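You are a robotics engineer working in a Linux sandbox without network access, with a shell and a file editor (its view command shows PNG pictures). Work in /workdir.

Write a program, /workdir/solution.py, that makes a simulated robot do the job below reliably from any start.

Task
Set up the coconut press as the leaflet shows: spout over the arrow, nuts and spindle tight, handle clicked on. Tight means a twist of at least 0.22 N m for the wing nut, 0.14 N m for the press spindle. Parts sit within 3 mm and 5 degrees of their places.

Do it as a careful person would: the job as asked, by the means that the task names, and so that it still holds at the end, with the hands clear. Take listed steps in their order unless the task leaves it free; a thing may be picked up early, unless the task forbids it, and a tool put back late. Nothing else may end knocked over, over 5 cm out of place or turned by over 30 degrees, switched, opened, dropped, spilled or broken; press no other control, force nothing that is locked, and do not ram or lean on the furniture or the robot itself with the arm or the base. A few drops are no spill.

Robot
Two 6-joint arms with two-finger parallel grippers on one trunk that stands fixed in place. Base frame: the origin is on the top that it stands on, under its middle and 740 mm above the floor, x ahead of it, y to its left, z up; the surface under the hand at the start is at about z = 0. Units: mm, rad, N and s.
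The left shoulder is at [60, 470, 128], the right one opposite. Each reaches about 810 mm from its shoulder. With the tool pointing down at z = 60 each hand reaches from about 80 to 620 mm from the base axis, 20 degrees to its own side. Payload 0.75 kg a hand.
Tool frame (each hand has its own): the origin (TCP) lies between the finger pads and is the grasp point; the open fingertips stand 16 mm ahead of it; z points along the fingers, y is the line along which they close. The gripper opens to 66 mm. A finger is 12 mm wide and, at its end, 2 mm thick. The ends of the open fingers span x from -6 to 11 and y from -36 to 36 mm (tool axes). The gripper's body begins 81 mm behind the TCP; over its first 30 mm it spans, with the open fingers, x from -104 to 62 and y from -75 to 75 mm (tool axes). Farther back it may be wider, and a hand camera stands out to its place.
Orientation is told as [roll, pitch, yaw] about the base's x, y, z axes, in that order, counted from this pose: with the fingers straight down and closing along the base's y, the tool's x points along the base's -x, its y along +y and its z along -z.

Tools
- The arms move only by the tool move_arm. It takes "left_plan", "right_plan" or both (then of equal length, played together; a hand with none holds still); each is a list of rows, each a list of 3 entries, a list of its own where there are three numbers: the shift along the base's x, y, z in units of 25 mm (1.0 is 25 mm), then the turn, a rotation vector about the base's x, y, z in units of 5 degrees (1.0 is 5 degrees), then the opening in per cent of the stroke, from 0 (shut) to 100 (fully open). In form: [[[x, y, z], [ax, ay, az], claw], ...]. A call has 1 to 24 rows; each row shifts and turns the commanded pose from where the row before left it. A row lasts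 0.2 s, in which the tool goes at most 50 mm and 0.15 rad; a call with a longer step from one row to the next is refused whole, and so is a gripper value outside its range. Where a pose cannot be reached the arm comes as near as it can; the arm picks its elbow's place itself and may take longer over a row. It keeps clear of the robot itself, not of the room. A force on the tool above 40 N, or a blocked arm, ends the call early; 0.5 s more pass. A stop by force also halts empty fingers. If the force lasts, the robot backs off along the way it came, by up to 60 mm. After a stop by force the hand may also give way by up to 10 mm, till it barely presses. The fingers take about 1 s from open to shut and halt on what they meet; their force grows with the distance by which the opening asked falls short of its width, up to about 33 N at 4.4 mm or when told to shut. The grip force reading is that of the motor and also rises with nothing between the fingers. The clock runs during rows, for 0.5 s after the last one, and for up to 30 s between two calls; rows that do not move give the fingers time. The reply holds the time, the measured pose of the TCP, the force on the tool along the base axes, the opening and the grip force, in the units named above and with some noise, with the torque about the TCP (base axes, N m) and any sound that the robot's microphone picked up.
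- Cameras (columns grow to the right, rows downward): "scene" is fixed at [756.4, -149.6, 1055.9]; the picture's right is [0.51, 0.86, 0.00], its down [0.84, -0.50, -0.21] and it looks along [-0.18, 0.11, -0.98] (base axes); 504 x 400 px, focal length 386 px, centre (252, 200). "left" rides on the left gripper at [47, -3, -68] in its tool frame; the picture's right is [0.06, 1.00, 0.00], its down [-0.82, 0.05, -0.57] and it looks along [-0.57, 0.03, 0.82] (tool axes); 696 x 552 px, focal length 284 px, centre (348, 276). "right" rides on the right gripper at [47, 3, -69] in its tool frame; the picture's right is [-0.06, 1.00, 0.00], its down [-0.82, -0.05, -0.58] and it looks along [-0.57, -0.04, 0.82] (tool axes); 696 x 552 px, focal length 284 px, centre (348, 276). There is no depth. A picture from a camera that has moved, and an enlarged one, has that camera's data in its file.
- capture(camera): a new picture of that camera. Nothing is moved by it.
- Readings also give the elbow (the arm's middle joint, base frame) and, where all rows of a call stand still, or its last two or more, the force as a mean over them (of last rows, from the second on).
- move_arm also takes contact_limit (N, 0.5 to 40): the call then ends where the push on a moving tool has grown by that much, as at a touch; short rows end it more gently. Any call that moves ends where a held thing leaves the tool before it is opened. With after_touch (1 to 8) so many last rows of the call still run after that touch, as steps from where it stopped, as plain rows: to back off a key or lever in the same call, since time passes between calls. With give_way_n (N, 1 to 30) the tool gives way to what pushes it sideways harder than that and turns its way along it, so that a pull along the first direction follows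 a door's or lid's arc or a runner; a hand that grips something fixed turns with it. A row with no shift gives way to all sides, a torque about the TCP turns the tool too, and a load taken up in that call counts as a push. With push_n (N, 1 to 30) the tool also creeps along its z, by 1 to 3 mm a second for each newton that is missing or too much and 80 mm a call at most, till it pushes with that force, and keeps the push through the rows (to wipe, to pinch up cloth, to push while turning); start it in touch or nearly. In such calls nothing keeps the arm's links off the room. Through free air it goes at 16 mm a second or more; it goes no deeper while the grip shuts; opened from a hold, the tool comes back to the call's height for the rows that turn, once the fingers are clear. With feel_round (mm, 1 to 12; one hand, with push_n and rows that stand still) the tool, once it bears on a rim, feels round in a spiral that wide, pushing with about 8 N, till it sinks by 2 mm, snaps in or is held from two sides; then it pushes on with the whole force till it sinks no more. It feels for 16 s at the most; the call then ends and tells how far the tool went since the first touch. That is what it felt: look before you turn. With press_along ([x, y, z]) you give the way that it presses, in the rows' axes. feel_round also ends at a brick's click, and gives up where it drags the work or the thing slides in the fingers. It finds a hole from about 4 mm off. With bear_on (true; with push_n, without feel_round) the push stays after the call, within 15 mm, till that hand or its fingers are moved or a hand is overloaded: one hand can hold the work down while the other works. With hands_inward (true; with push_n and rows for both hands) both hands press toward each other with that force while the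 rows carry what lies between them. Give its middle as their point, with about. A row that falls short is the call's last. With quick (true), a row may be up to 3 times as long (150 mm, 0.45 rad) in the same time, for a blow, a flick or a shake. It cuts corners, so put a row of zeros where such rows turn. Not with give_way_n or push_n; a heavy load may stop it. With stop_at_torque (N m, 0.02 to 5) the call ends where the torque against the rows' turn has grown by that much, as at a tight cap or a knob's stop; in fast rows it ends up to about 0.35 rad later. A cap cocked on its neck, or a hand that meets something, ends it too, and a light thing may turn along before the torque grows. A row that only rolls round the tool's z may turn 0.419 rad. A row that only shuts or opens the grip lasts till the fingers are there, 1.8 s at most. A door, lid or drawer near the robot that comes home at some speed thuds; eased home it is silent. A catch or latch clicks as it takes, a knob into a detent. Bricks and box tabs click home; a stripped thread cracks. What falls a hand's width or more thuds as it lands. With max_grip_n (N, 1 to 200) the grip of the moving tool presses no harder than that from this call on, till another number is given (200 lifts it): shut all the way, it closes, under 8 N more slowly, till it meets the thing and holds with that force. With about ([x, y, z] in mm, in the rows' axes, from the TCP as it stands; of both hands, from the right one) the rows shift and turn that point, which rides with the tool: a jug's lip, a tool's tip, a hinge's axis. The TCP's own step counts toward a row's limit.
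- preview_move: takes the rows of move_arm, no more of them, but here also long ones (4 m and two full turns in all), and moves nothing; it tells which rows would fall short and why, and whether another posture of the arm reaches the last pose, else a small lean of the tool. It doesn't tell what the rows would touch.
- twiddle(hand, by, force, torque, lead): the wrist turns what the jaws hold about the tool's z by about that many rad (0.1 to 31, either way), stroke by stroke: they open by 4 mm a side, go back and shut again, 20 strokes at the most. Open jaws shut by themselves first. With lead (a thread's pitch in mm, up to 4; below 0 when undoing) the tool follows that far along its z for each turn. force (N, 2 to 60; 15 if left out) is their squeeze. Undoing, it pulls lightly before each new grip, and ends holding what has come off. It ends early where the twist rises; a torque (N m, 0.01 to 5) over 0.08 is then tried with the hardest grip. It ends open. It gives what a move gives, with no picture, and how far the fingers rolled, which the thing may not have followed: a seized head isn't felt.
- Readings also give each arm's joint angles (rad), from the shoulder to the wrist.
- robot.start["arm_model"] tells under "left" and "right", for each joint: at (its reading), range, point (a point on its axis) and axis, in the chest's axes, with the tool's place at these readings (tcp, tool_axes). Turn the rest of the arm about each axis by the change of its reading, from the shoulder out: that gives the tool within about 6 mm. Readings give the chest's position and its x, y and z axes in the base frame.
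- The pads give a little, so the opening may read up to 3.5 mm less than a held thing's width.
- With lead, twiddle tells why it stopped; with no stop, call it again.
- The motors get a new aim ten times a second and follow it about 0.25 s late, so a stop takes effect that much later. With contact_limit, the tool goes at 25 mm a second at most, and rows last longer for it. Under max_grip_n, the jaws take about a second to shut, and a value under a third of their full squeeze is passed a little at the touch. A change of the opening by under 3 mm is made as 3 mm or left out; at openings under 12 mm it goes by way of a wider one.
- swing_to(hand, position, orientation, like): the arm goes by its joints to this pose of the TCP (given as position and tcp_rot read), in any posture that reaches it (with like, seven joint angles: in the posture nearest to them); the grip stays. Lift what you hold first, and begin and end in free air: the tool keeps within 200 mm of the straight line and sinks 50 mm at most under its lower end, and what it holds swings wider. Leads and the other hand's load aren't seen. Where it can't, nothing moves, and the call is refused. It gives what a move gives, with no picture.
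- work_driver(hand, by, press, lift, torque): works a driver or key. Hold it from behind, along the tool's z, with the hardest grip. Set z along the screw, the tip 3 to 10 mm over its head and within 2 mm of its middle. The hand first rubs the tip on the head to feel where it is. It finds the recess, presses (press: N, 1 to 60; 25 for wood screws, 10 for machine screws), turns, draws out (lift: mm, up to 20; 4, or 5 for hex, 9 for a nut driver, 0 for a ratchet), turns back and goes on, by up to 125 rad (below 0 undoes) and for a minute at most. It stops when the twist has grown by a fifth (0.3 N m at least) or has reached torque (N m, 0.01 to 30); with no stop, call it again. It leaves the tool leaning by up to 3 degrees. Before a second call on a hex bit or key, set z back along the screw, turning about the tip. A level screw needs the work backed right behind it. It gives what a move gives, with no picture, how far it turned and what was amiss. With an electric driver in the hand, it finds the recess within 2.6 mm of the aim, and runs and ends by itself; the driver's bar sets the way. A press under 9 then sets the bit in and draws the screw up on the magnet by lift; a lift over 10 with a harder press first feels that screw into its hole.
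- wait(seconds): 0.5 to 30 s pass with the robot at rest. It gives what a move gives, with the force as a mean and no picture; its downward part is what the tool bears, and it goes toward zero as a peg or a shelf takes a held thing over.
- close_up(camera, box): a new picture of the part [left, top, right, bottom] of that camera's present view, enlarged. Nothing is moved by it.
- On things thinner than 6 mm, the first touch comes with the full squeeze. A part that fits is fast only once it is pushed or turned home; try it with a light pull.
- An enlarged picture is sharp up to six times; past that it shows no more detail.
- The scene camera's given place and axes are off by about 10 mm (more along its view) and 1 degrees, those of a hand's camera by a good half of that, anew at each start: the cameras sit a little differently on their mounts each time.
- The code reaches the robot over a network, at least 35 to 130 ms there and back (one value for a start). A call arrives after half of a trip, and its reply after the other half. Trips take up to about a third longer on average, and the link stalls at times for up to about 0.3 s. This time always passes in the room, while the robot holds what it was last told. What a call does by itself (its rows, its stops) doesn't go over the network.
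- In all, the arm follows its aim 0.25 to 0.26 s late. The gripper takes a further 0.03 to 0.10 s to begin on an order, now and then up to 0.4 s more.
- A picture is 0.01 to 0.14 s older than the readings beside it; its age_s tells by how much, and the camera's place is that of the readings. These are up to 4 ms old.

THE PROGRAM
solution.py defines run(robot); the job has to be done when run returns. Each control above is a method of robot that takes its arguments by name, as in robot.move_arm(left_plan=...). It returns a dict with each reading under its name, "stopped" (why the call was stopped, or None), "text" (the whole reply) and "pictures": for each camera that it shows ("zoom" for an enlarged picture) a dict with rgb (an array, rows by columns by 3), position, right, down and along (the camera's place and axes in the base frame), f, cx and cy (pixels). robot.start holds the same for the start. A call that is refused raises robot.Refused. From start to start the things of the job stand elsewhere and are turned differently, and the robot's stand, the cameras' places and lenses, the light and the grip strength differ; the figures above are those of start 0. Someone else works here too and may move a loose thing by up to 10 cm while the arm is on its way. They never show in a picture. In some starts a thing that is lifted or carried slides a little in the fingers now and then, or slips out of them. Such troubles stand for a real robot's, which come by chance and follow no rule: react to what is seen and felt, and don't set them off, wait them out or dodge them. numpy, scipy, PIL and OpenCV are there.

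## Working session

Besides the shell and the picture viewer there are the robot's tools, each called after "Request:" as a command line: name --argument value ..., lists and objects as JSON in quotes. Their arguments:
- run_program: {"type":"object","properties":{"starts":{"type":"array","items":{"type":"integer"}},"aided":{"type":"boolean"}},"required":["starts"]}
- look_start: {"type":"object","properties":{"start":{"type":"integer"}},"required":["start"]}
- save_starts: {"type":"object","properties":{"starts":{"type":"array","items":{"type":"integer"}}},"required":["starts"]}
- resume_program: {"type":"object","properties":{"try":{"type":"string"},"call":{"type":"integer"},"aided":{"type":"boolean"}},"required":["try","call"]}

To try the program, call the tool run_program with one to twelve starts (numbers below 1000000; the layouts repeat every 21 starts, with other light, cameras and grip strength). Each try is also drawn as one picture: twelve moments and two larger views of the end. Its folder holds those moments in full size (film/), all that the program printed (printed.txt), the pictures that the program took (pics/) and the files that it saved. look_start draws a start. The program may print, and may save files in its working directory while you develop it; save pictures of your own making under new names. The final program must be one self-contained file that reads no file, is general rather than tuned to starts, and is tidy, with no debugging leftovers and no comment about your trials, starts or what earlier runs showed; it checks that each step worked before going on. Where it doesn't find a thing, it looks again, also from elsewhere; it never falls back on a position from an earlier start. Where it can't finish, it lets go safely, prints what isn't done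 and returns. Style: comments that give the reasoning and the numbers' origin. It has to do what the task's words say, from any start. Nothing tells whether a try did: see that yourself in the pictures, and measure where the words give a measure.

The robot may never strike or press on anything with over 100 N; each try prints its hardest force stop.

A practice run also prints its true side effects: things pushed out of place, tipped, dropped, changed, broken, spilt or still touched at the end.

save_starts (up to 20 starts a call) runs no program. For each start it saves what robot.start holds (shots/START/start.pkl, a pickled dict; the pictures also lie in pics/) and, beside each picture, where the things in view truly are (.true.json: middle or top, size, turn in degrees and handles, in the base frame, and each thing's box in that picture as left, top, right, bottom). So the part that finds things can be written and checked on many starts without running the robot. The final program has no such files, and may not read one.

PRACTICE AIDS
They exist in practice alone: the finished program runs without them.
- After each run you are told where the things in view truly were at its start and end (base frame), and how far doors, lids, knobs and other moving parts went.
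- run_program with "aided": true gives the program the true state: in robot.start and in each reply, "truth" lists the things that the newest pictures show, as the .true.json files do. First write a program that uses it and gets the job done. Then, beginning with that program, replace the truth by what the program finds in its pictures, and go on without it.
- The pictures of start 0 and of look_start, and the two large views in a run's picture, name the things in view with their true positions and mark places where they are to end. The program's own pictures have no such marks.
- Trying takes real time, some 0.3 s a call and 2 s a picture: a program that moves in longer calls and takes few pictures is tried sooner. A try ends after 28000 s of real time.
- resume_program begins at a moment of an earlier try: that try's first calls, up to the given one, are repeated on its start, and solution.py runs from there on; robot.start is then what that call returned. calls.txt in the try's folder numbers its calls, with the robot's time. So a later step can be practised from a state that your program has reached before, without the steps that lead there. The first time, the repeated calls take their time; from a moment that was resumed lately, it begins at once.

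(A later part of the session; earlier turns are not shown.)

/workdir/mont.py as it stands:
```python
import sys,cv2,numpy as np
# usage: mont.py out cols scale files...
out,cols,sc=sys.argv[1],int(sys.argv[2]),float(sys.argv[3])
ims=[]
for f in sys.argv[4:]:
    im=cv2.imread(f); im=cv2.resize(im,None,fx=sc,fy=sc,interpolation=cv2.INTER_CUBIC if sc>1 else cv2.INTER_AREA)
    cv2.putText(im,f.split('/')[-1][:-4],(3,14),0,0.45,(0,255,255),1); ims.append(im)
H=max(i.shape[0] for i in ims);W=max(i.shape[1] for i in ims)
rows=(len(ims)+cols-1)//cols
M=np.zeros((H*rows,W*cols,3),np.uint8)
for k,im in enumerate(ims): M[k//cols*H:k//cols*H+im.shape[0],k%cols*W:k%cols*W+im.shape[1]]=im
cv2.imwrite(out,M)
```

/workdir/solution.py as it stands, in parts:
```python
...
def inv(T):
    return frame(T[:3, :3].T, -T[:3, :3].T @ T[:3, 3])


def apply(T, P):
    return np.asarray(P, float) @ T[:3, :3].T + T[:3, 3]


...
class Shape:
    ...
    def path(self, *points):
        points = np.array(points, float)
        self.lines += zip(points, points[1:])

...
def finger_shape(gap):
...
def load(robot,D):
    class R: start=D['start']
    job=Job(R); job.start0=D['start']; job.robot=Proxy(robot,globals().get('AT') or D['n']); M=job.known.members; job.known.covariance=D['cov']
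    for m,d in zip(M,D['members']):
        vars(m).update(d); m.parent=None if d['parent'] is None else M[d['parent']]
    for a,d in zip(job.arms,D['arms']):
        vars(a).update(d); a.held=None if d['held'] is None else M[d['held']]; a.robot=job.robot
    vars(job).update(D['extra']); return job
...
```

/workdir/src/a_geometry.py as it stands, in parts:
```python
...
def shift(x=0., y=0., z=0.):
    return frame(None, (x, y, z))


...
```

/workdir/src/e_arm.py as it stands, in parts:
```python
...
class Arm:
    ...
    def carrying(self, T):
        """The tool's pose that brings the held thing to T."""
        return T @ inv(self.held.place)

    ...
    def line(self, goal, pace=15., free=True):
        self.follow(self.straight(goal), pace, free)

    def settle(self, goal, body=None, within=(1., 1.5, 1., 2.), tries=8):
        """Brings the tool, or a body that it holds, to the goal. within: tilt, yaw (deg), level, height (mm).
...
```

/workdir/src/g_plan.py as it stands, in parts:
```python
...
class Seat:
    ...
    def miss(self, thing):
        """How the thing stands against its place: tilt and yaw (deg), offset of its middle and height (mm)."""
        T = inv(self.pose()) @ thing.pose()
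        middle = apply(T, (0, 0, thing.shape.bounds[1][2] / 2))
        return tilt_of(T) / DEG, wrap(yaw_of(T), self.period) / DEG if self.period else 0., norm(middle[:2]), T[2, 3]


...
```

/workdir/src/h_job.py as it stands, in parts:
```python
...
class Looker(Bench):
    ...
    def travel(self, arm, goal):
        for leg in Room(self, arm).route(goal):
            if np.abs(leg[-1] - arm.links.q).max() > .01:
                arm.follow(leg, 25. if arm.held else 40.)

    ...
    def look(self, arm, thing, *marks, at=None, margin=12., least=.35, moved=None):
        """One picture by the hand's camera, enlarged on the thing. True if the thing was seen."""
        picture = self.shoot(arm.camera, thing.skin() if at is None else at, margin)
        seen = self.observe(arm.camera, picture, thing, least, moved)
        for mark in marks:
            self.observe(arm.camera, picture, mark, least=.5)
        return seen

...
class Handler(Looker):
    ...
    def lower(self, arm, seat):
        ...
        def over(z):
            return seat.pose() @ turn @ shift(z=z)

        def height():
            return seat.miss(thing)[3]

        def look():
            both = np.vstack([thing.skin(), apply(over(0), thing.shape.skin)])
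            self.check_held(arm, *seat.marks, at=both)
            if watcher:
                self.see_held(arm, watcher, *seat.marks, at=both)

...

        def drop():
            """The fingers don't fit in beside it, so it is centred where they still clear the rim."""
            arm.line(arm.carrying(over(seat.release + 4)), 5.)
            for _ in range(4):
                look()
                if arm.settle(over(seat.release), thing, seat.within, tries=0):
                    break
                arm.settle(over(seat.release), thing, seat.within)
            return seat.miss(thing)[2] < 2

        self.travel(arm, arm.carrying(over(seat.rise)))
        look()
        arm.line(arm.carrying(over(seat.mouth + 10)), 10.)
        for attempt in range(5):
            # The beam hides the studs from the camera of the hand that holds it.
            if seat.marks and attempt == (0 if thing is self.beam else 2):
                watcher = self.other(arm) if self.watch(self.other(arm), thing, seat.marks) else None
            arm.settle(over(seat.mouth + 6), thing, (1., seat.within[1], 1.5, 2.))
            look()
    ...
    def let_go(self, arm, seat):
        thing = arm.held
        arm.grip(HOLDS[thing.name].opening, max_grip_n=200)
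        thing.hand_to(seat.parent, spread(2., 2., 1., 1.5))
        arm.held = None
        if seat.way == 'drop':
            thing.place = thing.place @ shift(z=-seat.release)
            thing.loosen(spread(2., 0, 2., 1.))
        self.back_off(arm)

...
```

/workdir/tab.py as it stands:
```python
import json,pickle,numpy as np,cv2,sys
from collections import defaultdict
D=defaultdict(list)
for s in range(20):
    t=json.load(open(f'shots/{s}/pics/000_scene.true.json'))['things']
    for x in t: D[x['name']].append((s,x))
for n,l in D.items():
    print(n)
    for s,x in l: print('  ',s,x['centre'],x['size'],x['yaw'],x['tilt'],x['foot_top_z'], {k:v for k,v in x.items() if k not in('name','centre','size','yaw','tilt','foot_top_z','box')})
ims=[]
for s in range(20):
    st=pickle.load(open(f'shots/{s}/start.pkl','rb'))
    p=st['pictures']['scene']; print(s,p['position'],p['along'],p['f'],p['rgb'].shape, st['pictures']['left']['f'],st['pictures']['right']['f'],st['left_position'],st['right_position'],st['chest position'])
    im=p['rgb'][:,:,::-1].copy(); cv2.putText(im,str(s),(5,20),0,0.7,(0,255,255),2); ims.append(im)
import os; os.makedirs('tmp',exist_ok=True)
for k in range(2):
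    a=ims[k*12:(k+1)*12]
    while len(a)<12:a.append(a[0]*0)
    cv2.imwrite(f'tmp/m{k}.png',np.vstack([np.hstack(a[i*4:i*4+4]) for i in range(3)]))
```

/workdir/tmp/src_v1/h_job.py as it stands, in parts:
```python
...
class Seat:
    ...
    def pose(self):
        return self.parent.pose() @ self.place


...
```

```bash
cd /workdir; cat src/i_press.py; cat dev/hook.py; cat mk.sh build.sh
```

```text
# ---------------------------------------------------------------- the press

# The pitches were counted in close-ups. A wing nut looks the same after half a turn, the
# spindle's square after a quarter, so each stroke ends as the last one began.
NUT_THREAD = Thread(1.25, .22, np.pi, 17, 8)
SPINDLE_THREAD = Thread(3., .14, np.pi / 2, 66, 10)


class Job(Handler):
    def workplace(self):
        """Where both hands reach the press: as near to the leaflet as it goes.

        Midway between the shoulders neither hand stands upright over the spindle; 25 mm to one
        side one nearly does. The left side is better, since the rack is there.
        """
        leaflet = self.leaflet.pose()
        others = [thing for thing in self.things if thing.found and thing not in (self.base, self.leaflet)]
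        places = []
        for y in range(-40, 60, 5):
            T = leaflet @ shift((y - leaflet[1, 3]) / leaflet[1, 0], -80)
            T = shift(*T[:2, 3]) @ spin(2, yaw_of(self.base.pose()) + wrap(yaw_of(T) - yaw_of(self.base.pose()), np.pi))
            room = min(apart(self.base.shape, T, thing.shape, thing.pose()) for thing in others)
            places.append((min(abs(T[1, 3] - 25), abs(T[1, 3] + 25) + 20) + 10 * max(10 - room, 0), T))
        return min(places, key=lambda place: place[0])[1]

    def post_grasp(self, arm, goal):
        """A grasp low on the arm's post, in the base's frame, that works from here to the goal."""
        x = POST_X * np.sign(self.base.pose()[1, 0] * arm.links.shoulder[1])
        here, there = Room(self, arm), Room(self, arm, {self.base: goal})
        grasps = [((z - 45) / 30 + abs(lean - 45) / 40, shift(x, 0, z) @ pointing(yaw * DEG, lean * DEG) @ shift(-3))
                  for z in (45, 55, 65, 75, 85) for lean in (20, 30, 40, 50, 60) for yaw in range(0, 360, 15)]
        choices = [(cost + there.strain([goal @ G]), [self.base.pose() @ G @ shift(z=z) for z in (0, -30, -60)], G)
                   for cost, G in grasps]
        choices = [c for c in choices if c[0] < np.inf and there.clearance(arm.angles(goal @ c[2]), 40) > 7]
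        best = here.best(choices, 40)
        if not best:
            raise Trouble(f'the {arm.side} hand cannot get at its post')
        return best[1]

    def together(self, aims):
        """Plays one aim for each arm at the same time."""
        n = max(len(arm.dense([aim], 12.)) for arm, aim in zip(self.arms, aims))
        reply = self.robot.move_arm(**{arm.side + '_plan': arm.rows(np.linspace(arm.aim, aim, n + 1)[1:])
                                       for arm, aim in zip(self.arms, aims)})
        for arm in self.arms:
            arm.take_reply(reply)
        if reply['stopped']:
            raise Trouble(f"the arms were {reply['stopped']}")

    def slide_base(self, goal):
        """Each hand pulls at its post, the harder the farther it is behind."""
        start = self.base.pose()
        grasps = [inv(start) @ arm.pose() for arm in self.arms]
        n = 1 + int(norm((goal - start)[:3, 3]) / 15)
        pulls = [5 * unit((goal - start)[:3, 3]) for _ in self.arms]  # it slides at about 15 N in all
        for k in range(1, n + 4):
            wanted = [between(start, goal, min(k / n, 1)) @ G for G in grasps]
            self.together([arm.lead([arm.angles(T)])[0] + arm.give(pull)
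                           for arm, T, pull in zip(self.arms, wanted, pulls)])
            behind = np.array([(T - arm.pose())[:3, 3] * (1, 1, 0) for arm, T in zip(self.arms, wanted)])
            # The posts keep their distance, so an error in it must not make the arms fight.
            across = unit((wanted[0] - wanted[1])[:3, 3] * (1, 1, 0))
            behind -= np.outer((behind - behind.mean(0)) @ across, across)
            if k >= n and max(norm(behind, axis=1)) < 4:
                break
            for pull, way in zip(pulls, behind):
                pull += np.clip(.15 * way, -2, 2)
        self.together([arm.links.q + arm.sag for arm in self.arms])
        left, right = (apply(arm.pose() @ inv(G), (G[0, 3], 0, 0)) for arm, G in zip(self.arms, grasps))
        across = (left - right) * np.sign(grasps[0][0, 3])
        self.base.put(None, shift(*(left + right)[:2] / 2) @ spin(2, np.arctan2(across[1], across[0])),
                      spread(.05, 3., 5., .1))

    def fetch_base(self):
        """Slides the base to where the hands can work on it from above."""
        base = self.base
        if not base.found:
            self.find(base)
        goal = self.workplace()
        if norm((goal - base.pose())[:3, 3]) < 12:
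            return
        grasps = [self.post_grasp(arm, goal) for arm in self.arms]
        try:
            for arm, G in zip(self.arms, grasps):
                arm.grip(40)
                self.travel(arm, base.pose() @ G @ shift(z=-60))
            for arm, G in zip(self.arms, grasps):
                if not self.look(arm, base):
                    raise Trouble('the base is not where it was')
                arm.line(base.pose() @ G)
                arm.settle(base.pose() @ G, within=(2., 2., 1.5, 3.))
            for arm in self.arms:
                arm.grip(0)
                if abs(arm.gap - 14) > 3:
                    raise Trouble(f'the {arm.side} hand missed its post')
            self.slide_base(goal)
            for arm in self.arms:
                arm.grip(40)
                arm.line(arm.pose() @ shift(z=-60))
            if not any([self.look(arm, base) for arm in self.arms]):
                raise Trouble('the base is not where it was pulled to')
        except Trouble:
            base.found = False
            raise
        self.park(*self.arms)

    def upright(self, arm, thing, z, depth, stroke=0.):
        """The most upright tool pose on the thing's axis that the arm reaches, closing along its x.

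        The height z lies depth mm behind the fingers' ends, and the wrist is rolled back for a stroke.
        """
        point = apply(thing.pose(), (0, 0, z))
        away = spin(2, np.arctan2(*(point - arm.links.shoulder)[1::-1]))
        for lean in np.arange(0, 30) * DEG:
            poses = [shift(*point) @ away @ spin(1, -lean) @ inv(away) @ pointing(yaw_of(thing.pose() @ S) + np.pi / 2)
                     @ shift(z=depth - 16) for S in twins(thing.period)]
            T = min(poses, key=lambda T: (arm.angles(T)[5] + stroke / 2 + .3) % (2 * np.pi))
            if arm.slack(arm.angles(T)) > .08:
                return T
        raise Trouble(f'the {arm.side} hand cannot get over the {thing.name}')

    def see_seated(self, arm, thing, seat, doubt):
        thing.loosen(doubt)
        if not self.look(arm, thing, *seat.marks, margin=25, moved=spread(4., 15., 3., 3.)):
            thing.found = False
            raise Trouble(f'the {thing.name} is not where it was put')

    def stroke(self, arm, thread, drags):
        """Rolls the wrist through one stroke. True if the twist grew to tight on the way.

        The reading holds the wrist's friction, so that of the free strokes (drags) is taken off,
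        and 0.07 N m are added for what it wanders.
        """
        end = thread.stroke / 2
        while arm.links.q[5] < end - .05:
            if arm.roll(end - arm.aim[5], .25, stop_at_torque=.6 * thread.tight):
                drags.append(arm.twist)
                break
            for _ in range(8):
                arm.roll(.05)
                if arm.twist - np.median(drags or [.1]) > thread.tight + .07:
                    arm.relax()
                    return True
        return False

    def screw(self, thing, seat):
        """Turns the thing down, stroke by stroke, till it is tight on its seat."""
        thread, width, drags = seat.thread, HOLDS[thing.name].width, []
        arm = self.nearest(thing.pose()[:3, 3])
        self.park(self.other(arm))
        arm.grip(width + 9, max_grip_n=200)
        self.travel(arm, arm.raised(self.upright(arm, thing, thread.grip, thread.depth, thread.stroke) @ shift(z=-30), 0))
        arm.anchor()
        tight = False
        for stroke in range(int(seat.release / thread.pitch * 2 * np.pi / thread.stroke) + 8):
            if stroke < 2 or stroke % 4 == 0 or tight:
                self.see_seated(arm, thing, seat, spread(1., 4., .5, 1.))
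                if tight and seat.miss(thing)[3] < 2:  # any higher it only bound in the fingers
                    arm.grip(width + 12)
                    return self.back_off(arm)
            T = self.upright(arm, thing, thread.grip, thread.depth, thread.stroke)
            if stroke == 0 or tight:
                arm.line(T, 8.)
            arm.settle(T, within=(1.5, 3., 1.2, 1.5))
            arm.grip(width - 8)
            if abs(arm.gap - width) > 4:
                raise Trouble(f'the fingers missed the {thing.name}')
            if seat.miss(thing)[3] > seat.release - 1:  # a light push starts the thread
                arm.play([arm.links.q + arm.sag + arm.give(-4 * UP)])
            start = arm.links.q[5]
            tight = self.stroke(arm, thread, drags)
            turned = arm.links.q[5] - start
            thing.place = thing.place @ spin(2, -turned) @ shift(z=-thread.pitch * turned / (2 * np.pi))
            arm.grip(width + 9, then=() if tight else arm.rolled(-thread.stroke))
        raise Trouble(f'the {thing.name} does not come tight')

    def click(self, thing, seat):
        """Presses the handle home with a fingertip either side of the square, till the snap is heard."""
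        def fast():
            sounds = self.left.sounds, self.right.sounds
            return sum(s.count('snap') - s.count('pop') for s in sounds) > 0

        arm = self.nearest(thing.pose()[:3, 3])
        if not fast():
            self.park(self.other(arm))
            arm.grip(18)
            self.travel(arm, arm.raised(self.upright(arm, thing, 16, 0) @ shift(z=-25), 0))
            self.see_seated(arm, thing, seat, spread(1., 2., .5, 1.))
            T = self.upright(arm, thing, 20, 0) @ shift(-4)
            arm.line(T, 8.)
            arm.settle(T, within=(2., 3., 1., 1.5))
            for force in (20, 25, 30):  # push fits take up to 25 N
                if not fast():
                    arm.press(force, 24)
            self.back_off(arm)
        if not fast():
            raise Trouble('the handle did not click')

    def sits(self, thing, seat):
        """Whether the thing is in its seat, with a margin on the task's 3 mm and 5 degrees.

        What is screwed or clicked on only has to stand on its thread or square.
        """
        tilt, yaw, offset, height = seat.miss(thing)
        if seat.thread or thing is self.handle:
            return tilt < 8 and abs(yaw) < 4 and offset < 3 and -4 < height < seat.release + 2.5
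        return tilt < 3 and abs(yaw) < 3.5 and offset < 2.5 and abs(height) < 2

    def mount(self, thing, seat):
        if not thing.found:
            self.find(thing)
        if not self.sits(thing, seat):
            arm = self.bring(thing, seat)
            self.see_seated(arm, thing, seat, spread(0, 0, 0, 0))
            if not self.sits(thing, seat) and self.watch(arm, thing, seat.marks):
                self.see_seated(arm, thing, seat, spread(1., 1., .7, 1.))
            if not self.sits(thing, seat):
                raise Trouble(f'the {thing.name} does not sit right')
        if seat.thread:
            self.screw(thing, seat)
        elif thing is self.handle:
            self.click(thing, seat)

    def seats(self, arrow):
        """The parts in the leaflet's order, each with its seat; the sizes are those of the shapes."""
        base, pan, basket, beam, spindle = self.base, self.pan, self.basket, self.beam, self.spindle
        floor = BASE_TOP + PAN_FLOOR
        studs = [shift(side * POST_X * np.sign(base.pose()[1, 0]), 0, SHOULDER_Z + BEAM_HIGH) for side in (-1, 1)]
        return [
            (pan, Seat([base], shift(z=BASE_TOP) @ spin(2, arrow), 2 * np.pi, 4.8, 150, (1., 1., .6))),
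            (basket, Seat([base, pan], shift(z=floor), 0, 5.5, 148, (1., 10., .6))),
            (self.bundle, Seat([base, basket, pan], shift(z=floor), 0, 70, 148, (2., 10., .8), 34, 'drop')),
            (self.plate, Seat([base, basket, pan], shift(z=floor + 55), 0, 15, 95, (1., 10., .5))),
            (beam, Seat([base], shift(z=SHOULDER_Z), np.pi, 27, 42, (.7, .3, .5), way='feel')),
            # A nut sinks 1.2 mm onto the stud's tip before its thread takes.
            *[(nut, Seat([base, beam], stud, 0, 9, 24, (1., 10., .7), 7.8, 'feel', NUT_THREAD))
              for nut, stud in zip(self.nuts, studs)],
            (spindle, Seat([beam, base], shift(z=-18.5), 0, 42.5, 52, (1., 10., .7), 11.5, thread=SPINDLE_THREAD)),
            # The handle's catch bears it 2 mm over the collar.
            (self.handle, Seat([spindle, beam], shift(z=74), np.pi / 2, 14, 26, (1., 1.5, .7), 2))]

    def persist(self, step, *arguments):
        """Does a step, and after a mishap tries again."""
        for attempt in range(5):
            try:
                if attempt:
                    self.recover()
                return step(*arguments)
            except Trouble as trouble:
                print(f'Mishap: {trouble}.')
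                last = trouble
        raise last

    def prepare(self):
        self.persist(self.survey)
        for arm in self.arms:
            self.persist(self.calibrate, arm)
        for thing in self.things:
            if not thing.found:
                self.persist(self.find, thing)
        self.persist(self.fetch_base)
        return self.persist(self.arrow_turn)


def run(robot):
    job = Job(robot)
    left = [job.pan, job.basket, job.bundle, job.plate, job.beam, *job.nuts, job.spindle, job.handle]
    try:
        for thing, seat in job.seats(job.prepare()):
            job.persist(job.mount, thing, seat)
            left.remove(thing)
        job.persist(job.park, *job.arms)
        print('The press is set up.')
    except Trouble as trouble:
        print(f"Gave up: {trouble}. Not done: {', '.join(thing.name for thing in left)}.")
        job.persist(job.recover)

# ======== development hooks
import pickle, os, time, base64, zlib, traceback
np.set_printoptions(precision=1,suppress=True,linewidth=200)
NAMES=dict(base='coconut press base',leaflet='coconut press leaflet',board='press parts board',rack='press parts rack',pan='drip pan',basket='pierced basket',plate='pressing plate',bundle='grated coconut bundle',beam='cross beam',handle='red press handle',spindle='press spindle'); NAMES['wing nut']='wing nut'
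OFF=dict(pan=(0,-14.5,13),leaflet=(0,96.5,133),base=(0,0,80),board=(0,0,5),rack=(0,0,14.5),basket=(0,0,35),plate=(0,0,18),bundle=(0,0,27.5),beam=(0,0,12),handle=(0,0,8),spindle=(0,0,44)); OFF['wing nut']=(0,0,11)
class Proxy:
    def __init__(s,r,n=0): s.r=r; s.n=n; s.start=r.start; s.Refused=r.Refused; s.truth=r.start.get('truth'); s.trace=open('trace.txt','w')
    def __getattr__(s,name):
        def call(**kw):
            o=getattr(s.r,name)(**kw); s.n+=1
            if 'left_position' in o: s.last=o
            if o.get('truth'): s.truth=o['truth']
            if o.get('stopped'): print(f'   [{s.n}] STOPPED',o['stopped'][:170])
            if 'out of reach' in o.get('text',''): print(f'   [{s.n}] OUT OF REACH')
            t=o.get('text','')
            for line in t.split('\n'):
                if 'sound' in line.lower() or 'heard' in line.lower() or 'microphone' in line.lower(): print(f'   [{s.n}]',line[:160])
            if name=='move_arm':
                for h in('left','right'):
                    if h+'_plan' in kw: s.trace.write(f"{s.n} {h} rows {len(kw[h+'_plan'])} p {np.array(o[h+'_position'])} f {np.array(o[h+'_ft_force'])} tq {o[h+'_torque']} gap {o[h+'_finger_gap']} {o[h+'_finger_force']}\n")
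                s.trace.flush()
            return o
        return call
def terr(job,thing):
    l=[t for t in job.robot.truth or [] if t['name']==NAMES[thing.name]]
    if not l: return ''
    c=apply(thing.pose(),OFF[thing.name]); t=min(l,key=lambda t:norm(c-t['centre']))
    return f" err {c-t['centre']} yaw {wrap(yaw_of(thing.pose())-t['yaw']*DEG,thing.period)/DEG if thing.period else 0:.1f} tilt {tilt_of(thing.pose())/DEG:.1f}/{t['tilt']}"
def dump(job,name):
    M=job.known.members; ix=lambda m:None if m is None else [k for k,x in enumerate(M) if x is m][0]
    D=dict(n=job.robot.n,start=job.start0,cov=job.known.covariance,members=[dict(parent=ix(m.parent),**{k:v for k,v in vars(m).items() if k not in('known','parent','shape','wide','slot')}) for m in M],
           arms=[dict(held=ix(a.held),**{k:v for k,v in vars(a).items() if k in('claw','sag','aim','gap','force','twist','sounds')}) for a in job.arms],extra={k:v for k,v in vars(job).items() if isinstance(v,(int,float,str,np.ndarray))})
    pickle.dump(D,open(f'ck_{name}.pkl','wb')); print(f"== {name} done at call {job.robot.n}, sim {job.robot.last['time']:.0f}s real {time.time()-T0:.0f}s",flush=True)
def load(robot,D):
    class R: start=D['start']
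    job=Job(R); job.start0=D['start']; job.robot=Proxy(robot,globals().get('AT') or D['n']); M=job.known.members; job.known.covariance=D['cov']
    for m,d in zip(M,D['members']):
        vars(m).update(d); m.parent=None if d['parent'] is None else M[d['parent']]
    for a,d in zip(job.arms,D['arms']):
        vars(a).update(d); a.held=None if d['held'] is None else M[d['held']]; a.robot=job.robot
    vars(job).update(D['extra']); return job
_shoot=Bench.shoot
def shoot(self,camera,*a,**k):
    p=_shoot(self,camera,*a,**k); p.n=self.robot.n; p.im=p.rgb[:,:,::-1].copy()
    if KEEP:
        M=self.known.members
        pickle.dump(dict(rgb=cv2.imencode('.png',p.rgb)[1],f=p.f,centre=p.centre,read=p.read,cam=camera.name,campose=camera.pose(),things=[(t.name,t.found,t.pose(),self.known.doubt(t,camera)) for t in self.things],arms=[(x.pose(),x.gap,x.links.q) for x in self.arms],truth=self.robot.truth),open(f'p{p.n:04d}.pkl','wb'))
    return p
Bench.shoot=shoot
def _dots(im,uv,col):
    for u in uv: cv2.circle(im,(int(round(u[0]*16)),int(round(u[1]*16))),14,col,-1,cv2.LINE_AA,4)
_find=Matcher.find
def find(self,*a,**k):
    global LAST; LAST=_find(self,*a,**k); return LAST
Matcher.find=find
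_observe=Bench.observe
def observe(self,camera,picture,thing,*a,**k):
    ex=inv(camera.pose())@thing.pose(); m=self.matcher(camera,picture,thing)
    ok=_observe(self,camera,picture,thing,*a,**k); x=numbers(inv(ex)@LAST[1]); uv=m.visible(LAST[1],7)[1]
    if not(ok and LAST[0]>.55 and norm(x[3:])<1.5 and not VERBOSE): print(f'   [{picture.n}] {camera.name} sees {thing.name} {LAST[0]:.2f} n{len(uv)} {"" if ok else "NO "}moved {x[:3]/DEG} {x[3:]}'+terr(self,thing))
    _dots(picture.im,uv,(0,255,0) if ok else (0,0,255)); cv2.imwrite(f'o{picture.n:04d}.jpg',picture.im); return ok
Bench.observe=observe
_search=Bench.search
def search(self,thing,*a,**k):
    ok=_search(self,thing,*a,**k)
    if not ok or VERBOSE: print('   search',thing.name,ok,thing.pose()[:3,3],terr(self,thing) if ok else '')
    return ok
Bench.search=search
def wrap_method(cls,name,before=None,after=None):
    f=getattr(cls,name)
    def g(self,*a,**k):
        if before: before(self,*a,**k)
        r=f(self,*a,**k)
        if after: after(self,r,*a,**k)
        return r
    setattr(cls,name,g)
SEAT=None
def fm(seat,t): return 'tilt %.1f yaw %.1f off %.1f h %.1f'%seat.miss(t)+f' xy {(inv(seat.pose())@t.pose())[:2,3]}'
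def tmiss(j,t):
    l=[x for x in j.robot.truth or [] if x['name']==NAMES[t.name]]; b=[x for x in j.robot.truth or [] if x['name']==NAMES['base']]
    if not l or not b: return ''
    x=min(l,key=lambda x:norm(t.pose()[:3,3]-x['centre'])); return f" TRUE rel {np.subtract(x['centre'],b[0]['centre'])+(0,0,80)} yaw {x['yaw']-b[0]['yaw']} tilt {x['tilt']}"
def _lower(j,arm,seat):
    global SEAT; SEAT=seat
    if not seat.marks: print('   to free place',seat.pose()[:3,3])
wrap_method(Handler,'lower',_lower)
def _take(j,t,arm,G):
    global SEAT; SEAT=None; print(f'[{j.robot.n}] take {t.name} {arm.side} lean {np.arcsin(-G[2,0])/DEG:.0f}/{np.arcsin(G[2,1])/DEG:.0f} at {t.pose()[:3,3]}')
wrap_method(Handler,'take',_take,lambda j,r,t,arm,G:print('   gap',arm.gap,j.robot.last[arm.side+'_finger_force']))
wrap_method(Handler,'see_held',None,lambda j,r,arm,eye,*a,**k:SEAT and print(f'   [{j.robot.n}] {eye.side[0]} {fm(SEAT,arm.held)} f {arm.force}'))
wrap_method(Job,'see_seated',None,lambda j,r,arm,t,seat,d:print(f'   [{j.robot.n}] SEATED {t.name} {fm(seat,t)}{tmiss(j,t)}'))
wrap_method(Job,'stroke',None,lambda j,r,arm,th,drags:print(f'   [{j.robot.n}] stroke {r} q5 {arm.links.q[5]:.2f} lean {180-tilt_of(arm.pose())/DEG:.0f} drag {drags[-1] if drags else 0:.2f} gap {arm.gap} f {arm.force}'))
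wrap_method(Arm,'roll',None,lambda a,r,angle,*x,**k:angle==.05 and print(f'      creep {a.links.q[5]:.3f} twist {a.twist:.2f} gap {a.gap}'))
wrap_method(Arm,'press',None,lambda a,r,F,*x,**k:print(f'   [{a.robot.n}] pressed {F} {k}'))
wrap_method(Looker,'find',lambda j,t:print(f'[{j.robot.n}] find {t.name}'),lambda j,r,t:print('   found',t.pose()[:3,3],terr(j,t)))
wrap_method(Handler,'recover',lambda j:print(f'[{j.robot.n}] recover'))
wrap_method(Job,'fetch_base',lambda j:print(f'[{j.robot.n}] fetch_base'),lambda j,r:print('   base at',j.base.pose()[:3,3],terr(j,j.base)))
def standard(job,upto=99):
    if CK:
        for a in job.arms:
            if not a.held: a.anchor()
    if not hasattr(job,'arrow'):
        job.arrow=float(job.prepare()); job.done=0; print('arrow',job.arrow); dump(job,'0prep')
    for k,(thing,seat) in enumerate(job.seats(job.arrow)):
        if k<job.done or k>=upto: continue
        job.persist(job.mount,thing,seat); job.done=k+1; dump(job,f"{k+1}{thing.name.split()[-1]}")
    job.persist(job.park,*job.arms); print('ALL DONE')
script=standard
KEEP=True; VERBOSE=False; CK=None; T0=time.time()
def run(robot):
    if CK: job=load(robot,pickle.loads(zlib.decompress(base64.b64decode(CK))))
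    else:
        job=Job(Proxy(robot)); job.start0={k:v for k,v in robot.start.items() if k!='truth'}
        job.start0['pictures']={c:{**p,'rgb':np.zeros_like(p['rgb'])} for c,p in robot.start['pictures'].items()}
    try: script(job)
    except Exception:
        traceback.print_exc(file=__import__('sys').stdout); dump(job,'fail')
#!/bin/bash
# mk.sh script.py [checkpoint.pkl]: development build
cd /workdir; rm -f tmp/ck.py; touch tmp/ck.py
if [ -n "$2" ]; then python - "$2" <<'P' 
import sys,base64,zlib,pickle
b=open(sys.argv[1],'rb').read(); open('/workdir/tmp/ck.py','w').write('CK=%r\n'%base64.b64encode(zlib.compress(b)).decode()); print('resume at call',pickle.loads(b)['n'])
P
fi
./build.sh dev/hook.py tmp/ck.py "$1"
#!/bin/bash
# build.sh [extra files]: src/*.py (+ dev hooks) -> solution.py
cd /workdir; cat src/[a-z]_*.py "$@" > solution.py; python -m py_compile solution.py && wc -l solution.py
```

```bash
cd /workdir; cat runs/032_start1/printed.txt | tail -50; tail -25 runs/032_start1/trace.txt; ls runs/032_start1 | tail -40; python mont.py tmp/m.png 3 0.7 $(ls runs/032_start1/o*.jpg | tail -6)
```

```text
   [149] right sees bundle 0.59 n172 moved [0.4 0.  0. ] [ 1.2 -2.1 -2.2] err [-2.1 -4.5 -1.4] yaw 0.0 tilt 0.2/0
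   [153] right sees bundle 0.23 n173 NO moved [-0.2 -0.2 -0. ] [-6.2  6.5  0.1] err [ 34.9 -58.5  -1.4] yaw 0.0 tilt 0.2/0
Mishap: the bundle is not where it was.
[153] recover
[159] find bundle
   found [ 606.4 -240.7   10. ]  err [-2.6 -2.7 -0.5] yaw 0.0 tilt 0.0/0
[160] take bundle right lean 20/0 at [ 606.4 -240.7   10. ]
   [164] right sees bundle 0.66 n174 moved [-0.5 -0.   0. ] [ 1.2 -1.4 -1.4] err [-1.6 -3.6 -1.2] yaw 0.0 tilt 0.3/0
   gap 55.5 6.7
   [173] r tilt 0.2 yaw 0.0 off 1.5 h 145.6 xy [-0.1  1.5] f [ 0.6  0.8 -2.8]
   [176] r tilt 0.4 yaw 0.0 off 0.7 h 77.5 xy [ 0.6 -0.1] f [ 0.5  3.1 -0.1]
   [179] r tilt 0.8 yaw 0.0 off 1.8 h 37.4 xy [-1.7 -1. ] f [1.1 0.2 0.6]
   [187] r tilt 1.2 yaw 0.0 off 0.4 h 33.2 xy [-0.2  0.6] f [ 2.8  4.4 -1.6]
   [190] right sees bundle 0.46 n73 moved [ 1.7 -0.5  0. ] [-7.  -4.3 -2. ] err [-1.   1.1 -6.1] yaw 0.0 tilt 4.0/6
   [190] right sees basket 0.06 n277 NO moved [-0.3 -0.1  0. ] [-0.2  0.4 -0.3] err [  7.6  12.6 -37.1] yaw 0.0 tilt 0.2/0
   [190] right sees pan 0.53 n271 moved [-0.2 -0.2 -0.1] [ 0.3 -0.3  0.1] err [-3.4 -4.   0.4] yaw 0.2 tilt 0.2/0
   [190] SEATED bundle tilt 4.0 yaw 0.0 off 8.8 h -3.5 xy [-5.7  4.6] TRUE rel [ -7. -12.  52.] yaw 14.0 tilt 6
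   [192] right sees bundle 0.60 n140 moved [-2.2  1.2  0. ] [-2.5  0.   1.4] err [-2.6 -3.2 -3.5] yaw 0.0 tilt 1.7/0
   [192] right sees basket 0.16 n287 NO moved [-0.3 -0.1  0. ] [-0.2  0.3 -0.1] err [ 8.5  4.6 -0.1] yaw 0.0 tilt 0.2/0
   [192] SEATED bundle tilt 1.6 yaw 0.0 off 9.7 h -2.1 xy [-6.7  6.5] TRUE rel [-7. -8. 50.] yaw 13.0 tilt 0
Mishap: the bundle does not sit right.
[192] recover
Mishap: the bundle is out of reach.
[198] recover
Mishap: the bundle is out of reach.
[200] recover
Mishap: the bundle is out of reach.
Traceback (most recent call last):
  File "solution.py", line 1962, in run
    try: script(job)
         ~~~~~~^^^^^
  File "solution.py", line 1968, in script
    standard(j,4)
    ~~~~~~~~^^^^^
  File "solution.py", line 1953, in standard
    job.persist(job.mount,thing,seat); job.done=k+1; dump(job,f"{k+1}{thing.name.split()[-1]}")
    ~~~~~~~~~~~^^^^^^^^^^^^^^^^^^^^^^
  File "solution.py", line 1822, in persist
    raise last
  File "solution.py", line 1818, in persist
    return step(*arguments)
  File "solution.py", line 1783, in mount
    arm = self.bring(thing, seat)
  File "solution.py", line 1561, in bring
    place, (arm, grasp) = (seat, plan) if plan else plan_stopover(self, thing, seat)
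                                                    ~~~~~~~~~~~~~^^^^^^^^^^^^^^^^^^^
  File "solution.py", line 1241, in plan_stopover
    raise Trouble(f'the {thing.name} is out of reach')
<run_path>.Trouble: the bundle is out of reach
== fail done at call 202, sim 409s real 580s
163 right rows 1 p [ 594.3 -246.8  117.5] f [ 4.8  2.4 -0.4] tq [0.01, -0.02, 0.01] gap 65.5 0.0
165 right rows 4 p [ 601.8 -241.4   86.4] f [-4.7 -2.4 -0.2] tq [0.02, 0.07, -0.03] gap 65.5 0.1
166 right rows 1 p [ 602.5 -240.9   89. ] f [-3.4 -1.1 -0.4] tq [0.02, -0.04, 0.06] gap 65.5 0.0
168 right rows 3 p [ 609.1 -237.1   64. ] f [-4.9 -1.5  0.5] tq [-0.03, 0.06, -0.03] gap 65.5 0.1
169 right rows 1 p [ 609.8 -236.9   64.2] f [-3.1 -1.2  0.2] tq [0.01, 0.09, -0.03] gap 55.5 6.1
170 right rows 6 p [ 609.4 -237.6   80.1] f [ 0.7  0.3 -2.6] tq [0.04, -0.04, -0.01] gap 55.5 6.7
172 right rows 22 p [345.2  15.  222. ] f [ 0.6  0.8 -2.8] tq [0.04, -0.04, 0.07] gap 55.5 7.1
174 right rows 11 p [349.5  15.6 158.3] f [-0.1  1.1 -0.1] tq [-0.03, 0.02, -0.03] gap 55.5 6.8
175 right rows 1 p [347.2  15.7 154.3] f [ 0.5  3.1 -0.1] tq [-0.06, 0.01, -0.03] gap 55.5 6.9
177 right rows 1 p [347.3  16.5 149.8] f [-0.2 -0.5 -0.1] tq [-0.06, 0.0, -0.04] gap 55.5 7.1
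178 right rows 9 p [348.2  14.4 113.8] f [1.1 0.2 0.6] tq [-0.05, 0.04, 0.01] gap 55.5 6.3
180 right rows 1 p [347.4  16.7 111.7] f [-0.2 -0.8  0.3] tq [-0.07, -0.01, -0.03] gap 55.5 6.7
181 right rows 1 p [345.9  15.4 109.6] f [ 1.4  2.8 -0.3] tq [0.03, -0.02, -0.05] gap 55.5 6.6
182 right rows 1 p [346.6  15.9 108.8] f [-0.4  0.3 -2.3] tq [0.02, -0.03, -0.06] gap 55.5 6.9
183 right rows 1 p [345.1  14.9 109.6] f [ 3.6  4.6 -0.5] tq [-0.06, -0.04, 0.07] gap 55.5 6.8
184 right rows 1 p [346.8  14.  107.7] f [ 3.1  3.2 -0.6] tq [-0.04, 0.08, 0.02] gap 55.5 6.9
185 right rows 1 p [347.2  14.  107.7] f [ 0.8  1.  -0.5] tq [-0.04, -0.05, 0.08] gap 55.5 6.6
186 right rows 1 p [347.3  14.7 109.3] f [ 2.8  4.4 -1.6] tq [-0.05, 0.03, 0.02] gap 55.5 6.7
188 right rows 1 p [347.2  14.5 109.8] f [ 2.   3.  -1.9] tq [0.05, 0.01, 0.1] gap 61.0 0.1
189 right rows 5 p [337.2  -1.  147.1] f [ 0.8  1.2 -3.3] tq [0.09, -0.08, 0.0] gap 61.2 0.1
191 right rows 17 p [326.4   8.4 155.2] f [-3.1 -6.  -1.7] tq [0.04, -0.02, 0.06] gap 65.5 0.2
195 right rows 1 p [326.5   9.2 155.5] f [2. 2. 0.] tq [-0.07, -0.02, -0.02] gap 65.5 0.2
196 right rows 5 p [319.6  -3.3 200.7] f [ 0.3  0.6 -1.9] tq [0.07, -0.02, 0.02] gap 65.5 0.1
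197 right rows 22 p [ 302.3 -496.   265.6] f [2.4 0.7 2. ] tq [-0.02, 0.05, -0.07] gap 65.5 0.0
198 right rows 1 p [ 305.4 -496.3  255.7] f [ 0.  -0.4  1.1] tq [0.01, -0.04, 0.0] gap 65.5 0.1
calls.txt
ck_fail.pkl
film
film.png
o0149.jpg
o0153.jpg
o0164.jpg
o0167.jpg
o0171.jpg
o0173.jpg
o0176.jpg
o0179.jpg
o0187.jpg
o0190.jpg
o0192.jpg
p0149.pkl
p0153.pkl
p0160.pkl
p0164.pkl
p0167.pkl
p0171.pkl
p0173.pkl
p0176.pkl
p0179.pkl
p0187.pkl
p0190.pkl
p0192.pkl
pics
printed.txt
solution.py
trace.txt
```

View /workdir/tmp/m.png

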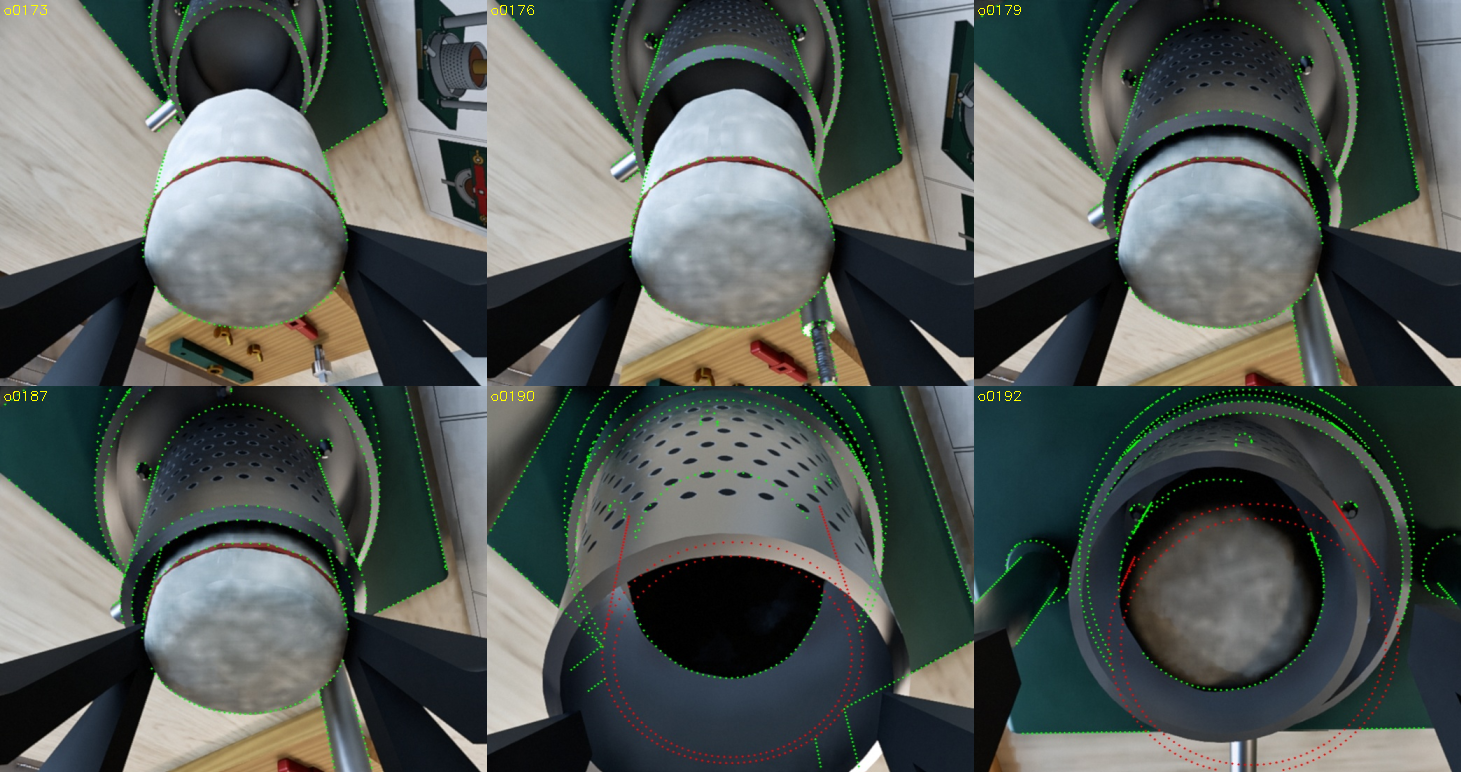

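```bash
cd /workdir; ./build.sh; cat > tmp/a.py <<'E'
import sys,pickle; sys.path.insert(0,'/workdir')
from solution import *
np.set_printoptions(precision=1,suppress=True)
for f in ('runs/032_start1/p0179.pkl','runs/032_start1/p0187.pkl','runs/032_start1/p0171.pkl'):
    D=pickle.load(open(f,'rb')); th={t[0]:t[2] for t in D['things']}; T,gap,q=D['arms'][1]
    P=apply(inv(th['basket'])@T,finger_shape(gap).skin); print(P[np.argsort(P[:,2])[:8]].T)
    P=apply(inv(th['bundle'])@T,finger_shape(gap).skin); print('in bundle',P[np.argsort(P[:,2])[:8]].T)
    print([ (t['name'],t['centre']) for t in D['truth'] if 'bundle' in t['name'] or 'basket' in t['name']], th['bundle'][:3,3], th['basket'][:3,3])
E
python tmp/a.py; cat dev/r0.py dev/r8.py
```

```text
1846 solution.py
[[-24.2 -23.1  15.8  17.  -17.7 -16.6  22.3  23.4]
 [-17.9 -16.8  22.   23.1 -24.4 -23.3  15.4  16.6]
 [ 73.3  73.3  73.8  73.8  76.7  76.7  77.2  77.2]]
in bundle [[ 11.4  10.6 -16.9 -17.7  19.4  18.6  -8.9  -9.7]
 [-26.7 -25.3  22.2  23.6 -22.1 -20.7  26.8  28.2]
 [ 36.6  36.6  37.2  37.2  40.   40.   40.5  40.5]]
[('pierced basket', [350.0, 13.0, 57.0]), ('grated coconut bundle', [349.0, 11.0, 87.0])] [347.    8.4  58.5] [346.6   9.5  21.8]
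[[-24.  -22.8  17.4  18.6 -17.8 -16.6  23.6  24.8]
 [-16.2 -15.1  22.2  23.3 -23.  -21.9  15.4  16.5]
 [ 68.6  68.6  70.1  70.2  72.1  72.1  73.6  73.7]]
in bundle [[ 11.7  10.9 -16.5 -17.4  19.7  18.9  -8.6  -9.4]
 [-26.5 -25.1  22.4  23.8 -21.9 -20.5  27.   28.4]
 [ 36.3  36.4  36.9  36.9  39.8  39.8  40.3  40.3]]
[('pierced basket', [350.0, 13.0, 57.0]), ('grated coconut bundle', [348.0, 12.0, 83.0])] [345.2   9.2  54.7] [346.5   9.5  21.9]
[[-330.1 -328.6 -276.2 -274.7 -327.3 -325.8 -273.5 -271.9]
 [-206.  -205.5 -188.9 -188.5 -214.8 -214.3 -197.7 -197.3]
 [  41.3   41.3   41.4   41.4   44.6   44.6   44.6   44.6]]
in bundle [[ 10.9  10.1 -17.4 -18.2  18.8  18.   -9.4 -10.2]
 [-26.8 -25.4  22.2  23.5 -22.2 -20.8  26.8  28.1]
 [ 37.1  37.1  37.3  37.3  40.5  40.5  40.7  40.7]]
[('pierced basket', [350.0, 13.0, 57.0]), ('grated coconut bundle', [609.0, -239.0, 55.0])] [ 607.1 -242.8   27. ] [346.8   9.6  21.7]

def script(j):
    j.arrow=0.; j.done=2; print('arrow',j.arrow_turn() if False else '')
    standard(j,4)
```

```bash
cd /workdir; python - <<'E'
import re
p='src/h_job.py'; s=open(p).read()
old=s[s.index("        def drop():"):s.index("        self.travel(arm, arm.carrying(over(seat.rise)))")]
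new='''        def drop():
            """The fingers don't fit in beside it, so it is centred where their tips clear the rim by 4 mm."""
            tips = apply(inv(thing.pose()) @ arm.pose(), finger_shape(arm.gap).skin)[:, 2].min()
            goal = seat.mouth + 4 - tips
            arm.line(arm.carrying(over(goal + 4)), 5.)
            for _ in range(4):
                look()
                if arm.settle(over(goal), thing, seat.within, tries=0):
                    break
                arm.settle(over(goal), thing, seat.within)
            return seat.miss(thing)[2] < 2 and height() > goal - 2.5

'''
s=s.replace(old,new)
s=s.replace("thing.place = thing.place @ shift(z=-seat.release)","thing.place = thing.place @ shift(z=-seat.miss(thing)[3])")
open(p,'w').write(s)
p='src/i_press.py'; s=open(p).read()
s=s.replace("(2., 10., .8), 34, 'drop')","(2., 10., .8), 37, 'drop')")
open(p,'w').write(s)
E
./mk.sh dev/r0.py; python tab.py 2>/dev/null | head -40
```

```text
1967 solution.py
coconut press base
   0 [500.0, 50.0, 80.0] [200.0, 140.0, 160.0] 90.0 0 [0.0, 160.0] {}
   1 [530.0, 59.0, 80.0] [200.0, 140.0, 160.0] 88.0 0 [0.0, 160.0] {}
   2 [511.0, 13.0, 80.0] [200.0, 140.0, 160.0] 89.0 0 [0.0, 160.0] {}
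   3 [524.0, -23.0, 80.0] [200.0, 140.0, 160.0] 100.0 0 [0.0, 160.0] {}
   4 [534.0, 71.0, 80.0] [200.0, 140.0, 160.0] 87.0 0 [0.0, 160.0] {}
   5 [536.0, 78.0, 80.0] [200.0, 140.0, 160.0] 95.0 0 [0.0, 160.0] {}
   6 [509.0, 63.0, 80.0] [200.0, 140.0, 160.0] 87.0 0 [0.0, 160.0] {}
   7 [535.0, 72.0, 80.0] [200.0, 140.0, 160.0] 89.0 0 [0.0, 160.0] {}
   8 [500.0, 50.0, 80.0] [200.0, 140.0, 160.0] 90.0 0 [0.0, 160.0] {}
   9 [506.0, 76.0, 80.0] [200.0, 140.0, 160.0] 88.0 0 [0.0, 160.0] {}
   10 [524.0, 72.0, 80.0] [200.0, 140.0, 160.0] 104.0 0 [0.0, 160.0] {}
   11 [505.0, 75.0, 80.0] [200.0, 140.0, 160.0] 92.0 0 [0.0, 160.0] {}
   12 [527.0, 70.0, 80.0] [200.0, 140.0, 160.0] 97.0 0 [0.0, 160.0] {}
   13 [511.0, 76.0, 80.0] [200.0, 140.0, 160.0] 93.0 0 [0.0, 160.0] {}
   14 [519.0, 77.0, 80.0] [200.0, 140.0, 160.0] 87.0 0 [0.0, 160.0] {}
   15 [512.0, 75.0, 80.0] [200.0, 140.0, 160.0] 96.0 0 [0.0, 160.0] {}
   16 [519.0, 87.0, 80.0] [200.0, 140.0, 160.0] 90.0 0 [0.0, 160.0] {}
   17 [513.0, 69.0, 80.0] [200.0, 140.0, 160.0] 95.0 0 [0.0, 160.0] {}
   18 [509.0, 55.0, 80.0] [200.0, 140.0, 160.0] 85.0 0 [0.0, 160.0] {}
   19 [515.0, 67.0, 80.0] [200.0, 140.0, 160.0] 96.0 0 [0.0, 160.0] {}
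drip pan
   0 [614.0, -185.0, 23.0] [104.0, 133.0, 26.0] 90.0 0 [10.0, 36.0] {}
   1 [599.0, -180.0, 23.0] [104.0, 133.0, 26.0] 90.0 0 [10.0, 36.0] {}
   2 [574.0, -207.0, 23.0] [104.0, 133.0, 26.0] -103.0 0 [10.0, 36.0] {}
   3 [593.0, -272.0, 23.0] [104.0, 133.0, 26.0] -27.0 0 [10.0, 36.0] {}
   4 [618.0, -213.0, 23.0] [104.0, 133.0, 26.0] 85.0 0 [10.0, 36.0] {}
   5 [633.0, -144.0, 23.0] [104.0, 133.0, 26.0] -174.0 0 [10.0, 36.0] {}
   6 [613.0, -209.0, 23.0] [104.0, 133.0, 26.0] 16.0 0 [10.0, 36.0] {}
   7 [628.0, -186.0, 23.0] [104.0, 133.0, 26.0] 34.0 0 [10.0, 36.0] {}
   8 [649.0, -197.0, 23.0] [104.0, 133.0, 26.0] 74.0 0 [10.0, 36.0] {}
   9 [653.0, -348.0, 23.0] [104.0, 133.0, 26.0] 16.0 0 [10.0, 36.0] {}
   10 [613.0, -196.0, 23.0] [104.0, 133.0, 26.0] -92.0 0 [10.0, 36.0] {}
   11 [591.0, -173.0, 23.0] [104.0, 133.0, 26.0] -99.0 0 [10.0, 36.0] {}
   12 [573.0, -202.0, 23.0] [104.0, 133.0, 26.0] 175.0 0 [10.0, 36.0] {}
   13 [635.0, -149.0, 23.0] [104.0, 133.0, 26.0] -87.0 0 [10.0, 36.0] {}
   14 [604.0, -168.0, 23.0] [104.0, 133.0, 26.0] 100.0 0 [10.0, 36.0] {}
   15 [624.0, -151.0, 23.0] [104.0, 133.0, 26.0] -112.0 0 [10.0, 36.0] {}
   16 [657.0, -183.0, 23.0] [104.0, 133.0, 26.0] 36.0 0 [10.0, 36.0] {}
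   17 [662.0, -174.0, 23.0] [104.0, 133.0, 26.0] 104.0 0 [10.0, 36.0] {}
```

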